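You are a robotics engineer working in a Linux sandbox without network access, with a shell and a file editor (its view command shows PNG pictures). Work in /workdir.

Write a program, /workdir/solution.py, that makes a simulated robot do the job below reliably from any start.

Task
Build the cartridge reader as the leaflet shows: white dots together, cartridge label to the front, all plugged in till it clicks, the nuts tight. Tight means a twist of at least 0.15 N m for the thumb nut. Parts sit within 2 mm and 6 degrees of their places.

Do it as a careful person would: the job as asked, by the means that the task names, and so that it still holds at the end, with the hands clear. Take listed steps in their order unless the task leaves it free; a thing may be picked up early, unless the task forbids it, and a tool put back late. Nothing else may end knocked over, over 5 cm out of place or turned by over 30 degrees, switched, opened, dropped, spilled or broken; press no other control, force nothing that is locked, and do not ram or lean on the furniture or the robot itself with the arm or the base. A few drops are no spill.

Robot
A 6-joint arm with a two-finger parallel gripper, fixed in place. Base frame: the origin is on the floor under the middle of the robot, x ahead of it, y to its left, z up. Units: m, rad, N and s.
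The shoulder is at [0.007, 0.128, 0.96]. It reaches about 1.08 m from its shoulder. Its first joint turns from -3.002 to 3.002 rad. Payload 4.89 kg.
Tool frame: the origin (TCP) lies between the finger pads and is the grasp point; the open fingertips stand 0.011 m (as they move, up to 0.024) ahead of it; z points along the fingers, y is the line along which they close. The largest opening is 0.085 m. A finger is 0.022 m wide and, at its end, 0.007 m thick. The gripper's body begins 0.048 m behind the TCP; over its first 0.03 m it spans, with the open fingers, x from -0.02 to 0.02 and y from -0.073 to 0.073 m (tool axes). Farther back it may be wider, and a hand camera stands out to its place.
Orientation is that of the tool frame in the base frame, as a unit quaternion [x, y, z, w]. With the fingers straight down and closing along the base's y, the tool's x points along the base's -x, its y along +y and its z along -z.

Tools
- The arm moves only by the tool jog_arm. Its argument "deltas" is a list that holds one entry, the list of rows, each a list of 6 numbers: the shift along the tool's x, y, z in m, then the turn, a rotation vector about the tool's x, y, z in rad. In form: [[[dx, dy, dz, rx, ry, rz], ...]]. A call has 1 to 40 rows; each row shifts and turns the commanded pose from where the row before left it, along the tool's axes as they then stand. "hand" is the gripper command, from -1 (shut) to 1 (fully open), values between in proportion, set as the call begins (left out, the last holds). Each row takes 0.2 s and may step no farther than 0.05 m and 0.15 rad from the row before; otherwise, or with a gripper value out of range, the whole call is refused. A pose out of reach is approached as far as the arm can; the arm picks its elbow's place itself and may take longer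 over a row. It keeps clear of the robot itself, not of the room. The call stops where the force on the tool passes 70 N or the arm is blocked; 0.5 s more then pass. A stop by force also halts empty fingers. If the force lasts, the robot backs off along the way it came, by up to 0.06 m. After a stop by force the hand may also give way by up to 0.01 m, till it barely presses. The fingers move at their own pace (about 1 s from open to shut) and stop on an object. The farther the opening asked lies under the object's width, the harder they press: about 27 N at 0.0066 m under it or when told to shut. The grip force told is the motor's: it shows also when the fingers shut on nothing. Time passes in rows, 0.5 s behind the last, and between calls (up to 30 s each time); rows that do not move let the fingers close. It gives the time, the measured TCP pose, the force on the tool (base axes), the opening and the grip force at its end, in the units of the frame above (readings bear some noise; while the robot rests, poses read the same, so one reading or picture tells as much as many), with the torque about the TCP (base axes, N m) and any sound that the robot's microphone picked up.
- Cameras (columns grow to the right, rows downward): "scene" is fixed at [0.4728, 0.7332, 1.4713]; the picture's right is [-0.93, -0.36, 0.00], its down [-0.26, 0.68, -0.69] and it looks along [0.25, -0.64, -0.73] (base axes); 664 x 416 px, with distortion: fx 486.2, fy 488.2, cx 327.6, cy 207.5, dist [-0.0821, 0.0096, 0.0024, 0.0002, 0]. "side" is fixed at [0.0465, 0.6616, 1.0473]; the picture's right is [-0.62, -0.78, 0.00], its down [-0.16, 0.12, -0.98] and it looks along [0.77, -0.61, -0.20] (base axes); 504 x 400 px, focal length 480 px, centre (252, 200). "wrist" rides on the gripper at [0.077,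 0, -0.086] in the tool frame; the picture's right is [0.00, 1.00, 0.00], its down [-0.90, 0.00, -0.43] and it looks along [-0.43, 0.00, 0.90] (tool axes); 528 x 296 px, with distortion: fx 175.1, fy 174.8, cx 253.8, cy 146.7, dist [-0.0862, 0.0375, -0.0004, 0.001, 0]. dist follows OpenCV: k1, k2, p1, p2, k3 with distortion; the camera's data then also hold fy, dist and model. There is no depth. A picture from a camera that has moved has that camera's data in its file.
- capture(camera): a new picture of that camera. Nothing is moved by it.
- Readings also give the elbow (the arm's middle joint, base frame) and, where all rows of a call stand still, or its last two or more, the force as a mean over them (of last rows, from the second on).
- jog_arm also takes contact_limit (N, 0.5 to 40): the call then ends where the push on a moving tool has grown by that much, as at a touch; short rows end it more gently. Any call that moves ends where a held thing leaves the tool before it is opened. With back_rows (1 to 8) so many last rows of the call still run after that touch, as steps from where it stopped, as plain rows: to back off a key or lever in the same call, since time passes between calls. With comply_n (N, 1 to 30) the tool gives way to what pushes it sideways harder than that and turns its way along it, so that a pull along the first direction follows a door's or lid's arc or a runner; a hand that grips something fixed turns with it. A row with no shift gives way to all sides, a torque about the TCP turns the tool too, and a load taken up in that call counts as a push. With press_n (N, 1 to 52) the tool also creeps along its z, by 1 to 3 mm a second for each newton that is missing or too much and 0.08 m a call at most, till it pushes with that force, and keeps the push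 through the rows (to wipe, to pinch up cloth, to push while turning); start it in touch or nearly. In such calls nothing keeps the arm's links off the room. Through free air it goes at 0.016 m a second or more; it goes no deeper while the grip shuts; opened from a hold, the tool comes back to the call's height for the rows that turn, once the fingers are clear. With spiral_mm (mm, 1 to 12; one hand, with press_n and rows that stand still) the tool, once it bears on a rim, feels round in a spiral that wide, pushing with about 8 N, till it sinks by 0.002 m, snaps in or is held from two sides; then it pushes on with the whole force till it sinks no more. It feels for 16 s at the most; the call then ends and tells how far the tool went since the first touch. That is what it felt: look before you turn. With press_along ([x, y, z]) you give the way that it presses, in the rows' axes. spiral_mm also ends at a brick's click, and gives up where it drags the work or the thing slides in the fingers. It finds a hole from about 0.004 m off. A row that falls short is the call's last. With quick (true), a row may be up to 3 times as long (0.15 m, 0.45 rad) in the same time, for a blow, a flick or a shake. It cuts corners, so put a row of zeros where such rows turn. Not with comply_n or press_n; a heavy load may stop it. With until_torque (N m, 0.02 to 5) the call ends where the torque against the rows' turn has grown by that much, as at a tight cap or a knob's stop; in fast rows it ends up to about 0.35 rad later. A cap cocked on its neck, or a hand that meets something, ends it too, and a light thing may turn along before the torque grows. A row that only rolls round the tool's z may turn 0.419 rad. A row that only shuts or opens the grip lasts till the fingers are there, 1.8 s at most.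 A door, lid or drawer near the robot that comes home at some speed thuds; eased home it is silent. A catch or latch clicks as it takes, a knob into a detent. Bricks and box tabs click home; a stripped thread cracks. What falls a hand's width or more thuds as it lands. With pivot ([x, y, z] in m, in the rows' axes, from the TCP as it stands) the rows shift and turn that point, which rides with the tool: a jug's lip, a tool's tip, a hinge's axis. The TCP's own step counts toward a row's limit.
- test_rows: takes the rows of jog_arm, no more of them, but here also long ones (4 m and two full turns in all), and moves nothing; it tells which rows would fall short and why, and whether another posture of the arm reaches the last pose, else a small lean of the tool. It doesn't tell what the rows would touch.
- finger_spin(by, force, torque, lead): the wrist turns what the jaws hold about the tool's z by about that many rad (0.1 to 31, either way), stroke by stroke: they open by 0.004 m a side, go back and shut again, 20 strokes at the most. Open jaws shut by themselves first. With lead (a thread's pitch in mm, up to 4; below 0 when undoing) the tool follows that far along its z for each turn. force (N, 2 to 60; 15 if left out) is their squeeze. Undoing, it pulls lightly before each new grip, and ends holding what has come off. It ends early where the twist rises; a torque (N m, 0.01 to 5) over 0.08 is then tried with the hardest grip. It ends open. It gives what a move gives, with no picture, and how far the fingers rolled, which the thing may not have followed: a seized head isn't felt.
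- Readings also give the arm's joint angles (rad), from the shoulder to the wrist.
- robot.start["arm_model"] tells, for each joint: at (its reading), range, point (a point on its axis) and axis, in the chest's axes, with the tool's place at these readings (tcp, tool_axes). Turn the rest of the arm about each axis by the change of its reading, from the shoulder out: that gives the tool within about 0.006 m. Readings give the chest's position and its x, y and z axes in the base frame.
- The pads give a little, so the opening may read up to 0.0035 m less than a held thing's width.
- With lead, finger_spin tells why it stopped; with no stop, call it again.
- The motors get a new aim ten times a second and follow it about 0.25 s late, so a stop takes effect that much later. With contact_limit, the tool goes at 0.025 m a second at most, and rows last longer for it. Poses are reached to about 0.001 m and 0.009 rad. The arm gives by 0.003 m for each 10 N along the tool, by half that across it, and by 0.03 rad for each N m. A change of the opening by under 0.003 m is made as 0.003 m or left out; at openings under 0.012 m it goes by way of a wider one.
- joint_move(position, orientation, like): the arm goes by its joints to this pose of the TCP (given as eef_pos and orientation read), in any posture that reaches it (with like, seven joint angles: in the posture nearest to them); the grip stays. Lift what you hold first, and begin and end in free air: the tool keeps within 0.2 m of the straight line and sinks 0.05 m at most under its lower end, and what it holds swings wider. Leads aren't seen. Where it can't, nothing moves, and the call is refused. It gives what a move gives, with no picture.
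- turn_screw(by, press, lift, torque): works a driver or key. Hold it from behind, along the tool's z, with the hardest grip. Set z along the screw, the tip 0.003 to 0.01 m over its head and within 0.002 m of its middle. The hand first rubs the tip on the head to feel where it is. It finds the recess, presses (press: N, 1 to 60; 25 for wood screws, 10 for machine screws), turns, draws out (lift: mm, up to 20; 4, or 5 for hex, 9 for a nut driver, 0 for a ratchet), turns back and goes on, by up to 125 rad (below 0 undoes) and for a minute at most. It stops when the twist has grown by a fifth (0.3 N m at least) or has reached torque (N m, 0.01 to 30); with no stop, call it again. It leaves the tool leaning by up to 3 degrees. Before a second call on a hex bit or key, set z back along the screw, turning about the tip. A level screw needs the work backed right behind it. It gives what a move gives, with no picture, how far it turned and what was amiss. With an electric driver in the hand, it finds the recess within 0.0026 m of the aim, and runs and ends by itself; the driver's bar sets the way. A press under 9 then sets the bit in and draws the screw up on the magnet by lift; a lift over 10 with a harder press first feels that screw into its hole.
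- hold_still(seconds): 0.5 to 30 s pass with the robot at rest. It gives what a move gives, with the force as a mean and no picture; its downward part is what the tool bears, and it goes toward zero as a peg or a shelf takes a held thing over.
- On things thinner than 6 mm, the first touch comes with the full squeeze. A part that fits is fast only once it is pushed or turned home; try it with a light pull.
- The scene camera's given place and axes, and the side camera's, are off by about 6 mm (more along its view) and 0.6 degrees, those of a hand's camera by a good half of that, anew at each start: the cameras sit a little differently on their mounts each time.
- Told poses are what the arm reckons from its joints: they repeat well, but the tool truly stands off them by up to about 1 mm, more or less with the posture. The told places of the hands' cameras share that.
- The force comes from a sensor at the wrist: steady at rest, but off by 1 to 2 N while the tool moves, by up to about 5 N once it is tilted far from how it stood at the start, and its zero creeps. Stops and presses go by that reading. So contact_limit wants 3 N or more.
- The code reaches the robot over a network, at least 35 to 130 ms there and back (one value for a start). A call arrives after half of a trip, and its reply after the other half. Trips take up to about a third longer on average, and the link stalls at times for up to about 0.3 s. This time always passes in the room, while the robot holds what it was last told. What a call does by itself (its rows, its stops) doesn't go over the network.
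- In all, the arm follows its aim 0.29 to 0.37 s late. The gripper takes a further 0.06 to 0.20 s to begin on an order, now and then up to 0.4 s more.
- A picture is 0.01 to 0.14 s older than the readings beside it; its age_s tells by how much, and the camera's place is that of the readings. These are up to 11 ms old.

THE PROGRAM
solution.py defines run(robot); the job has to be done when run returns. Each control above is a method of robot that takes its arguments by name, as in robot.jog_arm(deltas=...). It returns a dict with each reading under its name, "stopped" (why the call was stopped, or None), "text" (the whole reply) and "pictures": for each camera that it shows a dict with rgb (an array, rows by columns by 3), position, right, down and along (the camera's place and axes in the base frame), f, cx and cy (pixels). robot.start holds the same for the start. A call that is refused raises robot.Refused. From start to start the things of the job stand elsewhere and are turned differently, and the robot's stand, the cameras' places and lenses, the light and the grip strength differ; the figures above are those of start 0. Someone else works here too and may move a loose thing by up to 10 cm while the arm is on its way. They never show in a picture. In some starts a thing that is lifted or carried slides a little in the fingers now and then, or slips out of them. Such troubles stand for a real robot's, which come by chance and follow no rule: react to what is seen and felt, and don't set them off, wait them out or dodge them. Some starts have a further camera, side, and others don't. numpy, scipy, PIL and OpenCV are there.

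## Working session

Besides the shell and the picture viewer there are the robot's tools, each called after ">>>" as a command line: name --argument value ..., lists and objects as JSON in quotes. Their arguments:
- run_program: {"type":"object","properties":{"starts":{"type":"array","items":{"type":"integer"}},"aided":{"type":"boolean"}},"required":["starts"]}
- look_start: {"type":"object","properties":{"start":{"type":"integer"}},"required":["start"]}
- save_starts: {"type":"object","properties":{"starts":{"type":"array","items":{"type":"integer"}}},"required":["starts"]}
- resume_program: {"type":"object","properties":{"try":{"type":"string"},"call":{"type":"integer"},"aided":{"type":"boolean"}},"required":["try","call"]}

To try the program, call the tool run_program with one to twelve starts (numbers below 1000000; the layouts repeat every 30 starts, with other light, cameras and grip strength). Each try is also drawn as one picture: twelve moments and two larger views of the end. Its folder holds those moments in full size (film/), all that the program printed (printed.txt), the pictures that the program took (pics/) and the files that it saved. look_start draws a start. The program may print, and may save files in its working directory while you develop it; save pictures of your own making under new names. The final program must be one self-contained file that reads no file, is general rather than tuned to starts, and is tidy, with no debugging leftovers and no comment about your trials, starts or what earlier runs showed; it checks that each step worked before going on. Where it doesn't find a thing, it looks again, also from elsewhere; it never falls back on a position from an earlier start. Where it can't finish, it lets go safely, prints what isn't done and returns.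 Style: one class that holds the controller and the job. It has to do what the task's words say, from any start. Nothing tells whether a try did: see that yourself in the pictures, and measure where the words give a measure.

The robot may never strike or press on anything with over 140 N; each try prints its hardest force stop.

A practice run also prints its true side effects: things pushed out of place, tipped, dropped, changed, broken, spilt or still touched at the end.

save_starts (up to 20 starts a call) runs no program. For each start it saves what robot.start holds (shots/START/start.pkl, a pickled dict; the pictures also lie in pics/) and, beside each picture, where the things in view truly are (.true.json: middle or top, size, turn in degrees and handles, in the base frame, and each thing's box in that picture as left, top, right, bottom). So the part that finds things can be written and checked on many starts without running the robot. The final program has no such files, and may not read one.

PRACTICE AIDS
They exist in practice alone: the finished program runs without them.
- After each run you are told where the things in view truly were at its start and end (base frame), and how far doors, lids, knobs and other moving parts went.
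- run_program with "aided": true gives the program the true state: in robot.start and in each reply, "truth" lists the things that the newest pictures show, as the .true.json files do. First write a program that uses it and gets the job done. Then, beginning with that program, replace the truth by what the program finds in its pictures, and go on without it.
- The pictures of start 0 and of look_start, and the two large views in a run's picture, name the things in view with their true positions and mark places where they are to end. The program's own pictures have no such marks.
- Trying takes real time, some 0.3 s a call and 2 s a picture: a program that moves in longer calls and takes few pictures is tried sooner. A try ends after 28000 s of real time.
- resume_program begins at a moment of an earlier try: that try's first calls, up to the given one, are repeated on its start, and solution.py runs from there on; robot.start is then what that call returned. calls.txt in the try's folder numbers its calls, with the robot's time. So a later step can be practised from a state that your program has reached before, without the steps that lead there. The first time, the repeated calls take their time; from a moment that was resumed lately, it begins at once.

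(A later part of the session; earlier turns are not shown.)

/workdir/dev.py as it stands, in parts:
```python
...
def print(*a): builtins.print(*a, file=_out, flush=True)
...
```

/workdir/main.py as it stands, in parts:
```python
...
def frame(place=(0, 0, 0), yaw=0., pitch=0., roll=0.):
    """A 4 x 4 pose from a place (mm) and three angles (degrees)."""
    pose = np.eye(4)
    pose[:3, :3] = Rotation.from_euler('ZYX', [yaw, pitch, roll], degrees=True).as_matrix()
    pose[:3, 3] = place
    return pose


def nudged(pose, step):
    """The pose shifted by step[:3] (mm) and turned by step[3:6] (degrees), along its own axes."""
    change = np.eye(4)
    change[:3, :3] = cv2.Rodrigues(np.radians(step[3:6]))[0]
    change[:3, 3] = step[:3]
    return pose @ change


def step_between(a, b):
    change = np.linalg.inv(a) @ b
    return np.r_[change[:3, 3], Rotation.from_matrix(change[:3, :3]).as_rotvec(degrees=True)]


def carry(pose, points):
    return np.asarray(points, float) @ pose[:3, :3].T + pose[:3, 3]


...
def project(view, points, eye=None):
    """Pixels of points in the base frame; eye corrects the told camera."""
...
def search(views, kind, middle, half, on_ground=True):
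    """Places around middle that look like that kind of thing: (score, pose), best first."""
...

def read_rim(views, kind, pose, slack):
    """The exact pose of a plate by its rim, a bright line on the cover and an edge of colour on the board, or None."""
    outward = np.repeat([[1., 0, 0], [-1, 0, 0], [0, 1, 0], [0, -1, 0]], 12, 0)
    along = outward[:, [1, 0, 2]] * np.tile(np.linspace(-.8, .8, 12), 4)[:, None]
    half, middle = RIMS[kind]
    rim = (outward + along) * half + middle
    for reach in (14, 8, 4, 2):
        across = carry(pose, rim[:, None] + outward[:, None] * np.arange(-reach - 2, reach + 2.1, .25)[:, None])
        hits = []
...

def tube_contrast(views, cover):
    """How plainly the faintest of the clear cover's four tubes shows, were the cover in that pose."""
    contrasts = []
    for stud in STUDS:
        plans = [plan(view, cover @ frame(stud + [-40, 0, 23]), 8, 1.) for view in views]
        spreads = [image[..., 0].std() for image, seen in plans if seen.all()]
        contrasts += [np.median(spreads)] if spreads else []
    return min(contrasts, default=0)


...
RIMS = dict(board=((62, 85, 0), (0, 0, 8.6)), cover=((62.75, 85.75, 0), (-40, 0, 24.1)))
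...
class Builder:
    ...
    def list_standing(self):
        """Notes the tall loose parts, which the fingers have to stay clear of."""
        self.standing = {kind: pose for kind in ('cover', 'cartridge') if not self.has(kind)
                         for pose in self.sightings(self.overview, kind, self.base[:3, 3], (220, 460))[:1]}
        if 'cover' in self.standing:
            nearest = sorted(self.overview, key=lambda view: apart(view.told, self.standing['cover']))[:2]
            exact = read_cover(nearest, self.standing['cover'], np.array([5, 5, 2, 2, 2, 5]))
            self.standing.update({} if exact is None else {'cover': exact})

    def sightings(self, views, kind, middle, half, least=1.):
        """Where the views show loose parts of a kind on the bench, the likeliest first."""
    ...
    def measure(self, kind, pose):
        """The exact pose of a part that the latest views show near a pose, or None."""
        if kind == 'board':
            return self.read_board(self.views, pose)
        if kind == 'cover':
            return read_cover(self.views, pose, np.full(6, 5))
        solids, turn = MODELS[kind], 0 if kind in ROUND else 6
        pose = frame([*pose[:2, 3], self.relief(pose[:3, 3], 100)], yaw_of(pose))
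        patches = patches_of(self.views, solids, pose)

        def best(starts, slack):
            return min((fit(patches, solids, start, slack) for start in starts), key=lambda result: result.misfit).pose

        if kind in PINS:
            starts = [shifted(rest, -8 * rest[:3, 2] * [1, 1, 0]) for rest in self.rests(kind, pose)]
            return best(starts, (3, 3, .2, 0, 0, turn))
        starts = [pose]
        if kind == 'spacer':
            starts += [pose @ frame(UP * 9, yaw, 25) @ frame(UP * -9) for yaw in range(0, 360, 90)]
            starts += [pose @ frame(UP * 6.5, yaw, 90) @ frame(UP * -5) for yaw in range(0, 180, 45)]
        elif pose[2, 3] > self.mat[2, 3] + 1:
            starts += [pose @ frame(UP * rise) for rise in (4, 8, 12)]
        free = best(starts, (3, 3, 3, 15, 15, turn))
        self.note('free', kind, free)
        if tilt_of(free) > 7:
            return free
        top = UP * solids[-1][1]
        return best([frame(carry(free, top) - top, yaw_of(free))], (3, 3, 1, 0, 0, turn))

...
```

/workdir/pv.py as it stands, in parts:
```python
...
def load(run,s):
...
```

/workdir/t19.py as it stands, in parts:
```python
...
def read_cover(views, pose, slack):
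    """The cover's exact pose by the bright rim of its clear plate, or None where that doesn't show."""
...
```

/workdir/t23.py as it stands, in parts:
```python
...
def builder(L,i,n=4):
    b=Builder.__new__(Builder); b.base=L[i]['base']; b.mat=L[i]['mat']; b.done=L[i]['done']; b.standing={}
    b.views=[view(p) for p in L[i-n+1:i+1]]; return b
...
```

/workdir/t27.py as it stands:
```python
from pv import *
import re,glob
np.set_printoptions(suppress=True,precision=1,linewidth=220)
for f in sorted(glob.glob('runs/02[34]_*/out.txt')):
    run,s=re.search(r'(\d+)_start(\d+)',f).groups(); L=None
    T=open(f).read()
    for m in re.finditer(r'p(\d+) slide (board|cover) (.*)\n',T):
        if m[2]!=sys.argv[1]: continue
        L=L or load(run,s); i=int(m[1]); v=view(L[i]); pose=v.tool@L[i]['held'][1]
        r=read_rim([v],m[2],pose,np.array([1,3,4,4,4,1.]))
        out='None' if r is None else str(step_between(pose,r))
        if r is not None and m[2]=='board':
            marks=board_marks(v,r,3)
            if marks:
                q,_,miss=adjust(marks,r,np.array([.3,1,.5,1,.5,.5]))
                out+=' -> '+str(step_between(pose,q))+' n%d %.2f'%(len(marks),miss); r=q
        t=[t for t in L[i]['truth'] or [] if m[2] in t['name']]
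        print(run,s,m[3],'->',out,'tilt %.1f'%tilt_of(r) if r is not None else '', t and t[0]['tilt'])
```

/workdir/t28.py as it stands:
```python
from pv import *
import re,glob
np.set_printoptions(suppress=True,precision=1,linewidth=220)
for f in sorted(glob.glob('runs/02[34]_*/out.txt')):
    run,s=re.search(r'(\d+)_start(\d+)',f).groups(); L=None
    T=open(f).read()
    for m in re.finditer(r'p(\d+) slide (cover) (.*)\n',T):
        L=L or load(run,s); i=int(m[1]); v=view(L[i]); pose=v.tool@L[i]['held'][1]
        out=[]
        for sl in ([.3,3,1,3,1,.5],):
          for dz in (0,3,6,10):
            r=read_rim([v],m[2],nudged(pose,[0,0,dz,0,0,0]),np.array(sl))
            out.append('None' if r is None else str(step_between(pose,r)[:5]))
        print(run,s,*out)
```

View /workdir/v/a.png

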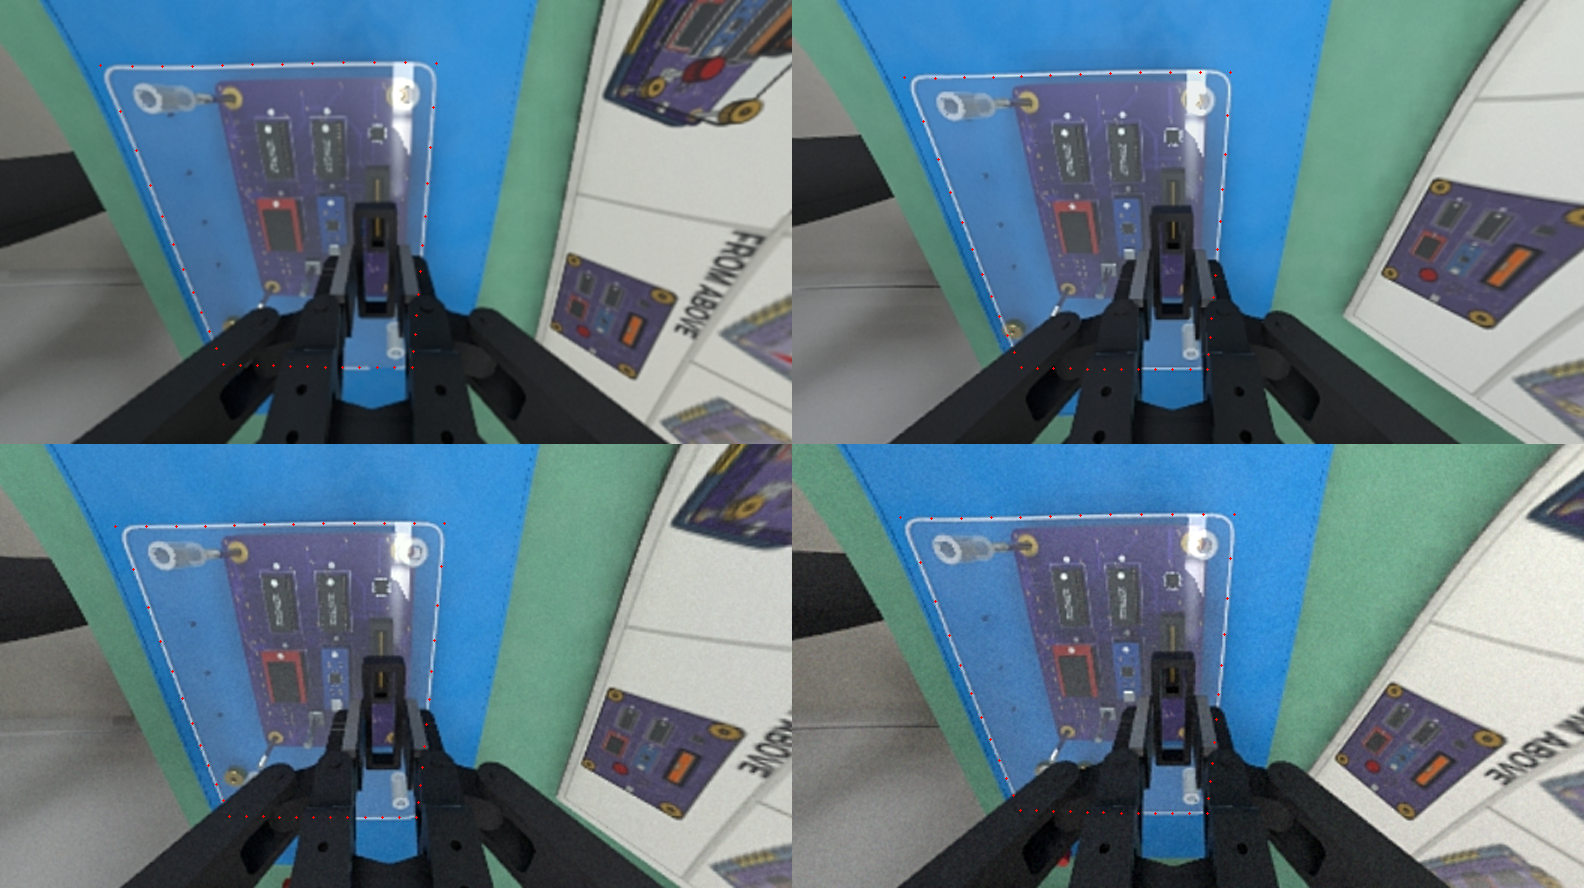

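```bash
cd /workdir && export OPENBLAS_NUM_THREADS=1 && python - <<'E'
s=open('head.py').read()
a=s.index("def read_rim"); b=s.index("def tube_contrast")
new='''def read_rim(views, kind, start, slack):
    """The exact pose of a plate by its rim, a bright line on the cover and an edge of colour on the board, or None."""
    outward = np.repeat([[1., 0, 0], [-1, 0, 0], [0, 1, 0], [0, -1, 0]], 12, 0)
    along = outward[:, [1, 0, 2]] * np.tile(np.linspace(-.8, .8, 12), 4)[:, None]
    half, middle = RIMS[kind]
    rim = (outward + along) * half + middle
    pose, change = start, np.zeros(6)
    for reach in (14, 8, 4, 2):
        across = carry(pose, rim[:, None] + outward[:, None] * np.arange(-reach - 2, reach + 2.1, .25)[:, None])
        hits = []
        for view in views:
            pixels = project(view, across).astype(np.float32)
            red, green, _ = cv2.split(cv2.remap(view.rgb, pixels, None, cv2.INTER_CUBIC))
            if kind == 'cover':
                ridge = red[:, 8:-8] - np.maximum(red[:, :-16], red[:, 16:])
            else:
                purple = np.cumsum(np.clip(red - green, -70, 15), 1)
                ridge = (2 * purple[:, 8:-8] - purple[:, :-16] - purple[:, 16:]) / 8
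            free = cv2.remap(view.free, pixels, None, cv2.INTER_NEAREST)
            ridge = ridge * free[:, :-16] * free[:, 16:]
            seen = free[:, len(free.T) // 2] & (ridge.max(1) > 15)
            hits += [(nudged(view.told, view.eye)[:3, 3], across[k, 8 + ridge[k].argmax()], rim[k], outward[k])
                     for k in np.flatnonzero(seen)]
        if len(hits) < 6 * len(views):
            return None
        cameras, points, rims, normals = np.swapaxes(hits, 0, 1)

        def misses(x):
            near, far = carry(np.linalg.inv(nudged(start, x * slack)), [cameras, points])
            met = near + (far - near) * ((rims - near) / (far - near))[:, 2:]
            return np.r_[((met - rims) * normals).sum(1), .3 * x]

        best = least_squares(misses, change, loss='cauchy', f_scale=reach / 7)
        pose, change = nudged(start, best.x * slack), best.x
    return pose if (np.abs(best.fun[:-6]) < .6).sum() >= 14 * len(views) else None


'''
open('head.py','w').write(s[:a]+new+s[b:])
E
cat head.py job.py > main.py; sed -i 's/for sl in (.*):/for sl in ([.3,3,3,3,.5,.5],):/' t28.py; python t28.py; python t27.py board | cut -c1-200
```

```text
023 0 [-0.2 -0.5  0.   0.1 -0. ] [-0.2 -0.5  0.1  0.1 -0.1] [-0.1 -0.4  0.1  0.1 -0.1] [-0.2 -0.5  0.1  0.  -0. ]
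023 14 [-0.3 -0.2 -0.5 -0.  -0.1] [-0.3 -0.1 -0.5  0.1 -0.1] [-0.3 -0.2 -0.5  0.1 -0.1] [-0.2 -0.2 -0.4 -0.1 -0.1]
023 23 [-0.4  0.1  0.3  0.   0. ] [-0.4  0.1  0.5  0.1 -0.1] [-0.4  0.1  0.4  0.1 -0.1] [-0.4  0.1  0.4  0.1 -0. ]
023 26 [-0.   0.3 -0.6  0.3 -0. ] [-0.   0.2 -0.5  0.1 -0. ] [-0.   0.3 -0.5  0.2 -0. ] [-0.   0.3 -0.6  0.1 -0. ]
023 3 [-0.3 -0.4  0.2  0.3  0. ] [-0.3 -0.5  0.4  0.3 -0.1] [-0.3 -0.5  0.3  0.2 -0. ] [-0.3 -0.4  0.3  0.4 -0. ]
023 5 [-0.2  0.3  0.3 -0.1 -0. ] [-0.2  0.3  0.5 -0.1 -0.1] [-0.2  0.3  0.4 -0.1 -0.1] [-0.2  0.3  0.4 -0.1 -0.1]
023 6 [-0.4  0.3 -0.   0.1 -0. ] [-0.3  0.3  0.1  0.2 -0.1] [-0.4  0.3  0.1  0.1 -0.1] [-0.3  0.3  0.1  0.2 -0. ]
023 7 [-0.3  0.3 -0.2  0.2 -0.2] [-0.3  0.3 -0.2  0.2 -0.1] [-0.4  0.3 -0.3  0.1 -0.1] [-0.4  0.3 -0.2  0.2 -0.2]
023 8 [-0.5  0.1  0.   0.4 -0. ] [-0.4  0.   0.1  0.3 -0.1] [-0.4  0.1  0.1  0.4 -0.1] [-0.5  0.   0.1  0.3 -0. ]
023 9 [-0.3 -0.8 -0.2 -0.1 -0. ] [-0.2 -0.8 -0.  -0.2 -0.1] [-0.2 -0.8 -0.  -0.2 -0.1] [-0.2 -0.8 -0.1 -0.2 -0. ]
024 1 [ 0.   0.1 -0.1 -0.3  0. ] [-0.   0.2  0.1 -0.2 -0.1] [-0.   0.2  0.1 -0.2 -0. ] [-0.   0.1 -0.1 -0.3 -0. ]
024 10 [-0.2  0.1 -0.1 -0.1 -0.1] [-0.2  0.2 -0.  -0.  -0.1] [-0.2  0.2  0.   0.  -0.1] [-0.2  0.2  0.   0.1 -0.1]
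024 11 [-0.1  0.4  0.2  0.4  0. ] [-0.1  0.4  0.2  0.4 -0.1] [-0.1  0.4  0.2  0.4 -0. ] [-0.1  0.4  0.2  0.3 -0. ]
024 12 [-0.1 -0.1 -0.5  0.2 -0. ] [-0.1 -0.1 -0.5  0.2 -0.1] [-0.1 -0.2 -0.5  0.2 -0. ] [-0.1 -0.2 -0.6  0.2 -0. ]
024 13 [ 0.  -0.2 -0.2  0.4  0.1] [ 0.1 -0.2 -0.3  0.4  0.2] [ 0.1 -0.2 -0.3  0.4  0.2] [ 0.1 -0.3 -0.3  0.4  0.2]
024 15 [-0.3 -0.3 -0.3  0.2 -0.1] [-0.2 -0.2 -0.3  0.2 -0.1] [-0.3 -0.3 -0.2  0.2 -0.2] [-0.2 -0.2 -0.3  0.1 -0.1]
024 16 [-0.1 -0.1 -0.3  0.2 -0. ] [-0.1 -0.1 -0.2  0.2 -0. ] [-0.1 -0.1 -0.1  0.2 -0. ] [-0.1 -0.1 -0.2  0.1 -0. ]
024 18 [-0.1  0.1 -7.5 -0.7  6. ] [-0.2 -0.2 -0.2 -0.5 -0.1] [-0.2 -0.2 -0.3 -0.4 -0.1] [-0.2 -0.2 -0.3 -0.5 -0. ]
024 20 [-0.1  0.3 -0.5  0.4 -0. ] [-0.1  0.3 -0.5  0.5 -0.1] [-0.1  0.3 -0.4  0.3 -0. ] [-0.1  0.3 -0.5  0.4 -0. ]
024 4 [-0.3  0.8  0.3  0.1 -0. ] [-0.3  0.8  0.5  0.2 -0.1] [-0.3  0.8  0.5  0.1 -0.1] [-0.3  0.8  0.4  0.1 -0. ]
023 0 [ 0.3  0.3  0.4 -0.1 -0.4 -0.1] -> [-0.1  0.1  0.  -0.4 -0.7  0. ] -> [ 0.3  0.3  0.3 -0.1 -0.4 -0.1] n6 0.10 tilt 0.5 0
023 14 [-0.  -0.1  0.4 -0.2  0.   0.1] -> [-0.3 -0.2 -0.2 -0.2 -0.4  0.1] -> [-0.1 -0.1  0.3 -0.2 -0.1  0.1] n6 0.08 tilt 0.2 0
023 23 [-0.3 -0.  -0.5 -0.1 -0.6  0.2] -> [-0.  -0.1 -0.7 -0.  -0.2 -0.1] -> [-0.3 -0.  -0.7 -0.1 -0.3  0.2] n3 0.05 tilt 0.2 0
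023 26 [-0.3  0.3 -0.6 -0.1 -0.2  0. ] -> [-0.1  0.3 -0.7  0.1  0.3 -0. ] -> [-0.3  0.3 -0.7 -0.   0.2  0. ] n3 0.03 tilt 0.2 0
023 3 [-0.3  0.3  0.1  0.2  1.5  0.1] -> [-0.4  0.1  0.1  0.   1.   0.2] -> [-0.3  0.3  0.1  0.2  1.4  0.1] n6 0.10 tilt 1.3 2
023 5 [-0.5 -0.  -1.1  0.5  1.5  0.3] -> [ 0.2 -0.2 -0.3  0.4  0.4  0. ] -> [-0.4 -0.  -0.6  0.4  0.5  0.3] n3 0.09 tilt 0.6 0
023 6 [-0.3  0.3 -0.5 -0.4 -0.8  0.1] -> [-0.2  0.3 -0.3  0.1 -0.6 -0.1] -> [-0.3  0.3 -0.4 -0.4 -0.8  0.1] n3 0.05 tilt 0.8 0
023 7 [ 0.1  0.2  0.6 -0.2 -0.3 -0. ] -> [ 0.4  0.2  0.4  0.2  0.3 -0.3] -> [ 0.2  0.2  0.4 -0.1  0.2 -0. ] n3 0.03 tilt 0.3 0
023 8 False -> [-0.2  0.4  0.4  0.2 -1.2 -0.1] -> [ 0.2  0.4  0.4  0.  -1.1 -0.1] n2 0.04 tilt 1.2 0
023 9 [-0.5  0.8 -1.4  0.4  2.3  0.3] -> [ 0.6  0.4 -0.8  0.3  1.3 -0.2] -> [-0.4  0.7 -1.   0.3  1.4  0.2] n3 0.11 tilt 1.8 0
024 1 [ 0.2  0.   0.7 -0.2 -1.2  0.1] -> [-0.3  0.3  0.5 -0.  -0.9  0.1] -> [ 0.2  0.   0.5 -0.2 -1.   0.1] n3 0.08 tilt 0.9 0
024 10 [ 0.   0.1 -0.2 -0.1  0.  -0. ] -> [ 0.1 -0.   0.  -0.4 -0.6  0.1] -> [ 0.1  0.1 -0.2 -0.1 -0.1 -0. ] n6 0.10 tilt 0.1 0
024 11 [-0.1 -0.6  0.1 -0.1 -1.1  0.2] -> [-0.3 -0.4  0.2  0.2 -1.1  0.1] -> [-0.1 -0.6  0.2 -0.1 -1.2  0.2] n3 0.07 tilt 1.0 0
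024 12 [ 0.2 -0.1 -0.5  4.1 -0.2 -0.3] -> [-0.  -0.5 -5.6  0.7 -0.4 -0.4] -> [ 0.  -0.5 -5.3  0.3 -0.5 -0.2] n3 0.14 tilt 0.6 1
024 12 [ 0.  -0.4  0.3 -0.2 -0.9 -0.1] -> [-0.4 -0.2  0.2  0.1 -1.3 -0.2] -> [ 0.  -0.4  0.4 -0.2 -1.2 -0.1] n3 0.04 tilt 1.0 0
024 13 False -> [-0.1  0.1 -0.2  0.2  0.  -0.1] -> [-0.2 -0.1 -0.1  0.2  0.  -0. ] n2 0.01 tilt 0.2 0
024 15 [-0.2  0.4  0.1  0.  -0.1 -0.2] -> [ 0.2  0.3  0.1  0.1 -0.2 -0.5] -> [-0.2  0.4  0.1 -0.  -0.2 -0.2] n3 0.02 tilt 0.2 0
024 16 [-0.3  0.1  0.1  0.1  0.3 -0. ] -> [ 0.   0.   0.1  0.1 -0.2 -0.3] -> [-0.2  0.1  0.3  0.  -0.1 -0. ] n3 0.04 tilt 0.0 0
024 17 [-1.5 -1.7 -2.2 -7.1  0.3  0.2] -> [-1.2 -0.1  3.2  0.1  5.9 -0.1] -> [-1.5  0.   3.3 -0.   6.   0.4] n3 0.03 tilt 5.9 5
024 18 [-1.2 -0.2  1.5 -2.2  0.7 -0.1] -> [-1.4  0.1 -0.8 -1.4  5.4  0.1] -> [-1.5 -0.1 -0.6 -1.6  5.   0.1] n3 0.11 tilt 5.2 5
024 18 False -> [-0.3  0.6 -4.9 -0.7  1.2  0.1] -> [-0.4  0.5 -4.8 -0.7  1.2  0.1] n2 0.02 tilt 1.3 1
024 18 [-0.   0.2 -0.1 -0.2 -0.5  0.2] -> [-0.2  0.2 -0.3 -0.1 -0.2  0.1] -> [-0.1  0.2 -0.2 -0.1 -0.2  0.2] n3 0.04 tilt 0.3 0
024 19 [-0.   0.   0.9 -0.  -0.7 -0. ] -> [-0.   0.   0.1 -0.5  0.   0.2] -> [-0.1  0.   0.8 -0.  -0.6 -0. ] n6 0.12 tilt 0.6 0
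024 20 [-0.3  0.2 -0.5 -0.1  0.3  0.3] -> [-0.1  0.1 -0.9 -0.   0.6  0.1] -> [-0.4  0.2 -0.7 -0.1  0.7  0.3] n3 0.02 tilt 0.7 0
024 4 [ 0.1 -0.4  0.6 -0.4 -1.3 -0.4] -> [-0.2 -0.  -0.5 -0.3  0.  -0.3] -> [-0.  -0.3 -0.1 -0.2 -0.  -0.4] n3 0.15 tilt 0.2 0
```

```bash
cd /workdir && export OPENBLAS_NUM_THREADS=1 && python - <<'E'
s=open('head.py').read()
s=s.replace("def read_rim(views, kind, start, slack):","def read_rim(views, kind, start, slack, widest=14):")
s=s.replace("    for reach in (14, 8, 4, 2):\n        across","    for reach in np.geomspace(widest, 2, 4):\n        across")
open('head.py','w').write(s)
s=open('job.py').read()
s=s.replace("read_cover(nearest, self.standing['cover'], ","read_rim(nearest, 'cover', self.standing['cover'], ")
s=s.replace("read_cover(self.views, pose, np.full(6, 5))","read_rim(self.views, kind, pose, np.full(6, 5))")
open('job.py','w').write(s)
E
cat head.py job.py > main.py; sed -i 's/np.array(sl))/np.array(sl),8)/' t28.py; sed -i 's/np.array(\[1,3,4,4,4,1.\]))/np.array([.5,3,3,3,2,.5]),8)/' t27.py; python t28.py | awk '{print}' | cut -c1-130; python t27.py board | cut -c1-200
cat > t29.py <<'E'
from t23 import *
import re,glob,solution as old
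for f in sorted(glob.glob('runs/02[34]_*/out.txt')):
    run,s=re.search(r'(\d+)_start(\d+)',f).groups(); L=None
    T=open(f).read(); out=[]
    for m in list(re.finditer(r'p(\d+) (found cover|track base cover)',T))[:3]:
        L=L or load(run,s); i=int(m[1]); b=builder(L,i)
        if m[2][0]=='f':
            st=b.sightings(b.views,'cover',L[i]['tool'][:3,3],(120,120))[0]
        else: st=b.base@frame((40,0,21.2))
        o=old.read_cover(b.views,st,np.full(6,5)); n=read_rim(b.views,'cover',st,np.full(6,5))
        out.append(str((o is None,n is None)) if o is None or n is None else str(step_between(o,n)))
    print(run,s,*out)
E
python t29.py
```

```text
023 0 [-0.2 -0.4 -0.   0.1 -0. ] [-0.2 -0.5  0.   0.1 -0.1] [-0.2 -0.4  0.1  0.  -0.1] [-0.2 -0.4  0.1  0.1 -0. ]
023 14 [-0.3 -0.1 -0.5  0.1 -0.1] [-0.3 -0.1 -0.4  0.1 -0.1] [-0.3 -0.1 -0.5  0.1 -0.1] [-0.3 -0.  -0.5  0.2 -0.1]
023 23 [-0.4  0.2  0.3  0.2  0. ] [-0.4  0.2  0.5  0.1 -0.1] [-0.4  0.1  0.4  0.2 -0. ] [-0.4  0.1  0.4  0.1 -0. ]
023 26 [-0.   0.3 -0.6  0.3  0. ] [-0.   0.2 -0.5  0.1 -0. ] [ 0.   0.3 -0.5  0.2 -0. ] [-0.   0.3 -0.5  0.1 -0. ]
023 3 [-0.3 -0.4  0.2  0.2  0. ] [-0.3 -0.4  0.4  0.3 -0.1] [-0.3 -0.4  0.3  0.2 -0.1] [-0.3 -0.4  0.3  0.3 -0. ]
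023 5 [-0.2  0.3  0.3 -0.  -0. ] [-0.2  0.3  0.4 -0.1 -0.1] [-0.2  0.3  0.4 -0.1 -0.1] [-0.2  0.3  0.4 -0.1 -0.1]
023 6 [-0.4  0.3 -0.1  0.  -0. ] [-0.4  0.3 -0.   0.  -0.1] [-0.4  0.2 -0.  -0.  -0. ] [-0.4  0.3 -0.1 -0.1 -0. ]
023 7 [-0.3  0.3 -0.3  0.1 -0.1] [-0.2  0.3 -0.2  0.1 -0.1] [-0.3  0.3 -0.2  0.1 -0.1] [-0.2  0.4 -0.2  0.2 -0.1]
023 8 [-0.4  0.   0.   0.3 -0. ] [-0.5 -0.   0.1  0.3 -0.1] [-0.5  0.  -0.   0.4 -0. ] [-0.4  0.   0.1  0.3 -0. ]
023 9 [-0.3 -0.8 -0.2 -0.1  0. ] [-0.2 -0.8 -0.  -0.1 -0.1] [-0.2 -0.9 -0.1 -0.2 -0. ] [-0.2 -0.9 -0.1 -0.2 -0. ]
024 1 [ 0.   0.1 -0.  -0.1  0. ] [ 0.   0.1  0.1 -0.1 -0. ] [ 0.   0.1  0.1 -0.1 -0. ] [ 0.1  0.1  0.  -0.1 -0. ]
024 10 [-0.1  0.2 -0.   0.  -0.1] [-0.1  0.1  0.  -0.  -0.1] [-0.2  0.1 -0.  -0.1 -0.1] [-0.2  0.2 -0.1 -0.  -0.1]
024 11 [-0.1  0.3  0.   0.3  0. ] [-0.1  0.4  0.1  0.3 -0. ] [-0.1  0.3  0.1  0.3 -0. ] [-0.1  0.4  0.1  0.3 -0. ]
024 12 [-0.1 -0.2 -0.6  0.2 -0. ] [-0.1 -0.1 -0.5  0.3 -0.1] [-0.1 -0.1 -0.6  0.3 -0. ] [-0.1 -0.1 -0.5  0.2 -0. ]
024 13 [ 0.1 -0.2 -0.2  0.3  0.1] [ 0.1 -0.2 -0.2  0.4  0.1] [ 0.  -0.2 -0.2  0.4  0.1] [ 0.1 -0.2 -0.3  0.4  0.2]
024 15 [-0.2 -0.2 -0.1  0.3 -0.3] [-0.3 -0.2 -0.2  0.2 -0.2] [-0.3 -0.2 -0.2  0.2 -0.1] [-0.2 -0.2 -0.2  0.2 -0.2]
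024 16 [-0.1 -0.  -0.2  0.2 -0. ] [-0.1 -0.1 -0.1  0.2 -0.1] [-0.1 -0.1 -0.1  0.1 -0. ] [-0.1 -0.  -0.1  0.1 -0. ]
024 18 [-0.2 -0.1 -0.3 -0.5 -0. ] [-0.2 -0.1 -0.2 -0.5 -0.1] [-0.2 -0.1 -0.3 -0.4 -0.1] [-0.2 -0.1 -0.3 -0.5 -0.1]
024 20 [-0.   0.3 -0.5  0.3 -0. ] [-0.1  0.3 -0.5  0.4 -0.1] [-0.1  0.3 -0.4  0.4 -0. ] [-0.1  0.3 -0.5  0.4 -0. ]
024 4 [-0.3  0.8  0.4  0.2 -0. ] [-0.3  0.8  0.5  0.2 -0.1] [-0.3  0.8  0.4  0.1 -0.1] [-0.3  0.8  0.4  0.2 -0. ]
023 0 [ 0.3  0.3  0.4 -0.1 -0.4 -0.1] -> [-0.   0.2 -0.2 -0.4 -0.4 -0. ] -> [ 0.2  0.3  0.3 -0.1 -0.4 -0.1] n6 0.10 tilt 0.5 0
023 14 [-0.  -0.1  0.4 -0.2  0.   0.1] -> [-0.2 -0.1 -0.4 -0.4 -0.   0.2] -> [-0.1 -0.1  0.3 -0.2  0.   0.1] n6 0.08 tilt 0.2 0
023 23 [-0.3 -0.  -0.5 -0.1 -0.6  0.2] -> [-0.  -0.1 -0.9  0.  -0.1 -0. ] -> [-0.3 -0.  -0.8 -0.1 -0.2  0.2] n3 0.05 tilt 0.0 0
023 26 [-0.3  0.3 -0.6 -0.1 -0.2  0. ] -> [-0.1  0.3 -0.7  0.   0.2 -0. ] -> [-0.3  0.3 -0.7 -0.   0.1  0. ] n3 0.02 tilt 0.2 0
023 3 [-0.3  0.3  0.1  0.2  1.5  0.1] -> [-0.5  0.1  0.1  0.1  0.9  0.1] -> [-0.3  0.3  0.1  0.3  1.4  0.1] n6 0.10 tilt 1.3 2
023 5 [-0.5 -0.  -1.1  0.5  1.5  0.3] -> [ 0.1 -0.2 -0.2  0.3  0.2  0.1] -> [-0.4 -0.  -0.6  0.4  0.4  0.3] n3 0.10 tilt 0.5 0
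023 6 [-0.3  0.3 -0.5 -0.4 -0.8  0.1] -> [-0.1  0.3 -0.6  0.1 -0.1 -0.1] -> [-0.3  0.4 -0.7 -0.3 -0.3  0.1] n3 0.06 tilt 0.4 0
023 7 [ 0.1  0.2  0.6 -0.2 -0.3 -0. ] -> [ 0.2  0.2  0.5  0.  -0.  -0.1] -> [ 0.1  0.2  0.5 -0.2 -0.1 -0. ] n3 0.03 tilt 0.2 0
023 8 False -> [ 0.   0.4 -0.1  0.2 -0.5 -0.1] -> [ 0.1  0.4  0.   0.2 -0.4 -0.1] n2 0.02 tilt 0.4 0
023 9 [-0.5  0.8 -1.4  0.4  2.3  0.3] -> [ 0.5  0.4 -0.8  0.2  1.2 -0. ] -> [-0.4  0.7 -1.   0.3  1.4  0.2] n3 0.11 tilt 1.8 0
024 1 [ 0.2  0.   0.7 -0.2 -1.2  0.1] -> [ 0.   0.2 -0.3  0.1  0.2  0. ] -> [ 0.2  0.1 -0.   0.1  0.1  0.1] n3 0.13 tilt 0.2 0
024 10 [ 0.   0.1 -0.2 -0.1  0.  -0. ] -> [ 0.  -0.  -0.2 -0.3 -0.4  0. ] -> [ 0.   0.1 -0.2 -0.1 -0.  -0. ] n6 0.10 tilt 0.1 0
024 11 [-0.1 -0.6  0.1 -0.1 -1.1  0.2] -> [-0.1 -0.4 -0.2  0.3 -0.4 -0. ] -> [-0.2 -0.6 -0.2  0.  -0.5  0.2] n3 0.08 tilt 0.3 0
024 12 [ 0.2 -0.1 -0.5  4.1 -0.2 -0.3] -> [-0.1 -0.4 -5.5  0.5 -0.6 -0.3] -> [ 0.  -0.5 -5.2  0.3 -0.7 -0.2] n3 0.13 tilt 0.7 1
024 12 [ 0.  -0.4  0.3 -0.2 -0.9 -0.1] -> [-0.2 -0.3 -0.3  0.2 -0.4 -0.3] -> [-0.  -0.4 -0.  -0.  -0.4 -0.1] n3 0.06 tilt 0.2 0
024 13 False -> [-0.2  0.1 -0.3  0.2 -0.  -0. ] -> [-0.3 -0.1 -0.2  0.2  0.   0. ] n2 0.01 tilt 0.2 0
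024 15 [-0.2  0.4  0.1  0.  -0.1 -0.2] -> [ 0.   0.3  0.   0.  -0.3 -0.4] -> [-0.2  0.4  0.2 -0.  -0.2 -0.2] n3 0.01 tilt 0.2 0
024 16 [-0.3  0.1  0.1  0.1  0.3 -0. ] -> [-0.1 -0.   0.2  0.  -0.4 -0.2] -> [-0.2  0.1  0.3  0.  -0.2 -0. ] n3 0.04 tilt 0.1 0
024 17 [-1.5 -1.7 -2.2 -7.1  0.3  0.2] -> [-1.1 -0.1  3.2  0.2  6.  -0.1] -> [-1.5  0.   3.3 -0.   6.1  0.4] n3 0.03 tilt 6.0 5
024 18 [-1.2 -0.2  1.5 -2.2  0.7 -0.1] -> [-1.4  0.1 -0.9 -1.4  5.4  0. ] -> [-1.5 -0.1 -0.7 -1.6  5.1  0.1] n3 0.12 tilt 5.2 5
024 18 False -> [-0.3  0.6 -4.8 -0.7  1.1  0.1] -> [-0.4  0.5 -4.7 -0.7  1.1  0.1] n2 0.01 tilt 1.2 1
024 18 [-0.   0.2 -0.1 -0.2 -0.5  0.2] -> [-0.1  0.2 -0.5  0.   0.1  0. ] -> [-0.1  0.2 -0.4 -0.1  0.1  0.2] n3 0.05 tilt 0.1 0
024 19 [-0.   0.   0.9 -0.  -0.7 -0. ] -> [-0.   0.   0.1 -0.5  0.   0.1] -> [-0.1  0.   0.8 -0.  -0.5 -0. ] n6 0.12 tilt 0.5 0
024 20 [-0.3  0.2 -0.5 -0.1  0.3  0.3] -> [-0.   0.  -1.  -0.   0.7  0.1] -> [-0.4  0.2 -0.8 -0.1  0.8  0.3] n3 0.02 tilt 0.8 0
024 4 [ 0.1 -0.4  0.6 -0.4 -1.3 -0.4] -> [-0.1 -0.  -0.4 -0.3  0.1 -0.3] -> [ 0.  -0.4 -0.1 -0.2 -0.  -0.4] n3 0.16 tilt 0.2 0
023 0 [ 0.  0.  0. -0. -0. -0.] [ 0.1 -0.  -0.1  0.   0.1 -0. ] [ 0.1  0.  -0.1 -0.   0.1  0. ]
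023 14 [0.1 0.  0.  0.  0.  0. ]
023 17
023 2
023 23 [-0.  0.  0. -0. -0. -0.] [-0.  -0.   0.   0.  -0.1 -0. ] [-0. -0.  0. -0. -0.  0.]
023 26 [ 0.  0. -0.  0. -0. -0.] [-0.  0.  0.  0. -0.  0.] [-0.  0.  0. -0. -0.  0.]
023 3 [-0.   0.1  0.2 -0.1 -0.2  0.1] [-0.   0.   0.1 -0.  -0.1 -0. ] [ 0.1 -0.  -0.1 -0.   0.1 -0. ]
023 5 [ 0.   0.  -0.   0.1 -0.   0. ] [-0.  0. -0.  0.  0.  0.] [ 0.   0.  -0.  -0.   0.1  0. ]
023 6 [ 0.   0.   0.   0.  -0.1  0. ] [ 0.  -0.  -0.1 -0.   0.   0. ] [-0. -0. -0. -0.  0. -0.]
023 7 [ 0.1  0.  -0.1 -0.   0.1  0. ] [ 0.1 -0.  -0.   0.1  0.1 -0.1] [ 0.1  0.  -0.1 -0.   0.1  0. ]
023 8 [-0.  0. -0.  0.  0.  0.] [ 0. -0.  0. -0.  0. -0.] [-0.   0.   0.1  0.  -0.   0. ]
023 9 [-0.  -0.   0.1  0.  -0.1  0. ] [ 0.  -0.  -0.1 -0.1  0.1  0.1] [ 0.   0.1 -0.1 -0.   0.1  0. ]
024 1 [-0.   0.  -0.1 -0.   0.1  0. ] [ 0.1  0.  -0.1 -0.   0.1  0. ] [-0.  -0.  -0.1  0.   0.1 -0. ]
024 10 [ 0.  0.  0.  0. -0. -0.] [ 0.   0.  -0.   0.   0.1 -0. ] [ 0.   0.  -0.1 -0.   0.1  0. ]
024 11 [-0.  0.  0.  0. -0.  0.] [ 0.1 -0.  -0.1  0.   0.2 -0. ] [ 0.  0. -0. -0.  0.  0.]
024 12 [ 0.2  0.  -0.1  0.1 -0.5  0. ] [-0.1 -0.  -0.  -0.  -0.   0. ] [-0.  -0.1 -0.   0.  -0.1  0. ]
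024 13 [ 0. -0.  0.  0.  0. -0.] [-0.  0.  0. -0. -0.  0.] [-0. -0.  0. -0. -0.  0.]
024 15 [ 0.  0. -0. -0. -0. -0.] [ 0.1 -0.  -0.1  0.   0.1 -0. ] [ 0.  -0.  -0.1 -0.   0.1 -0. ]
024 16 [-0.  0.  0.  0. -0. -0.] [ 0.  0. -0.  0.  0. -0.] [ 0.1 -0.  -0.1 -0.   0.2 -0. ]
024 17
024 18 [-0.   0.1  0.  -0.  -0.   0. ] [-0.  0.  0. -0. -0.  0.] [ 0.   0.  -0.1 -0.   0.1 -0. ]
024 19
024 20 [-0.  -0.   0.1 -0.  -0.1 -0.1] [ 0. -0.  0.  0. -0. -0.] [ 0. -0.  0. -0. -0. -0.]
024 4 [-0. -0. -0.  0. -0.  0.] [ 0. -0.  0. -0. -0. -0.] [ 0.1  0.  -0.  -0.   0.1  0. ]
```

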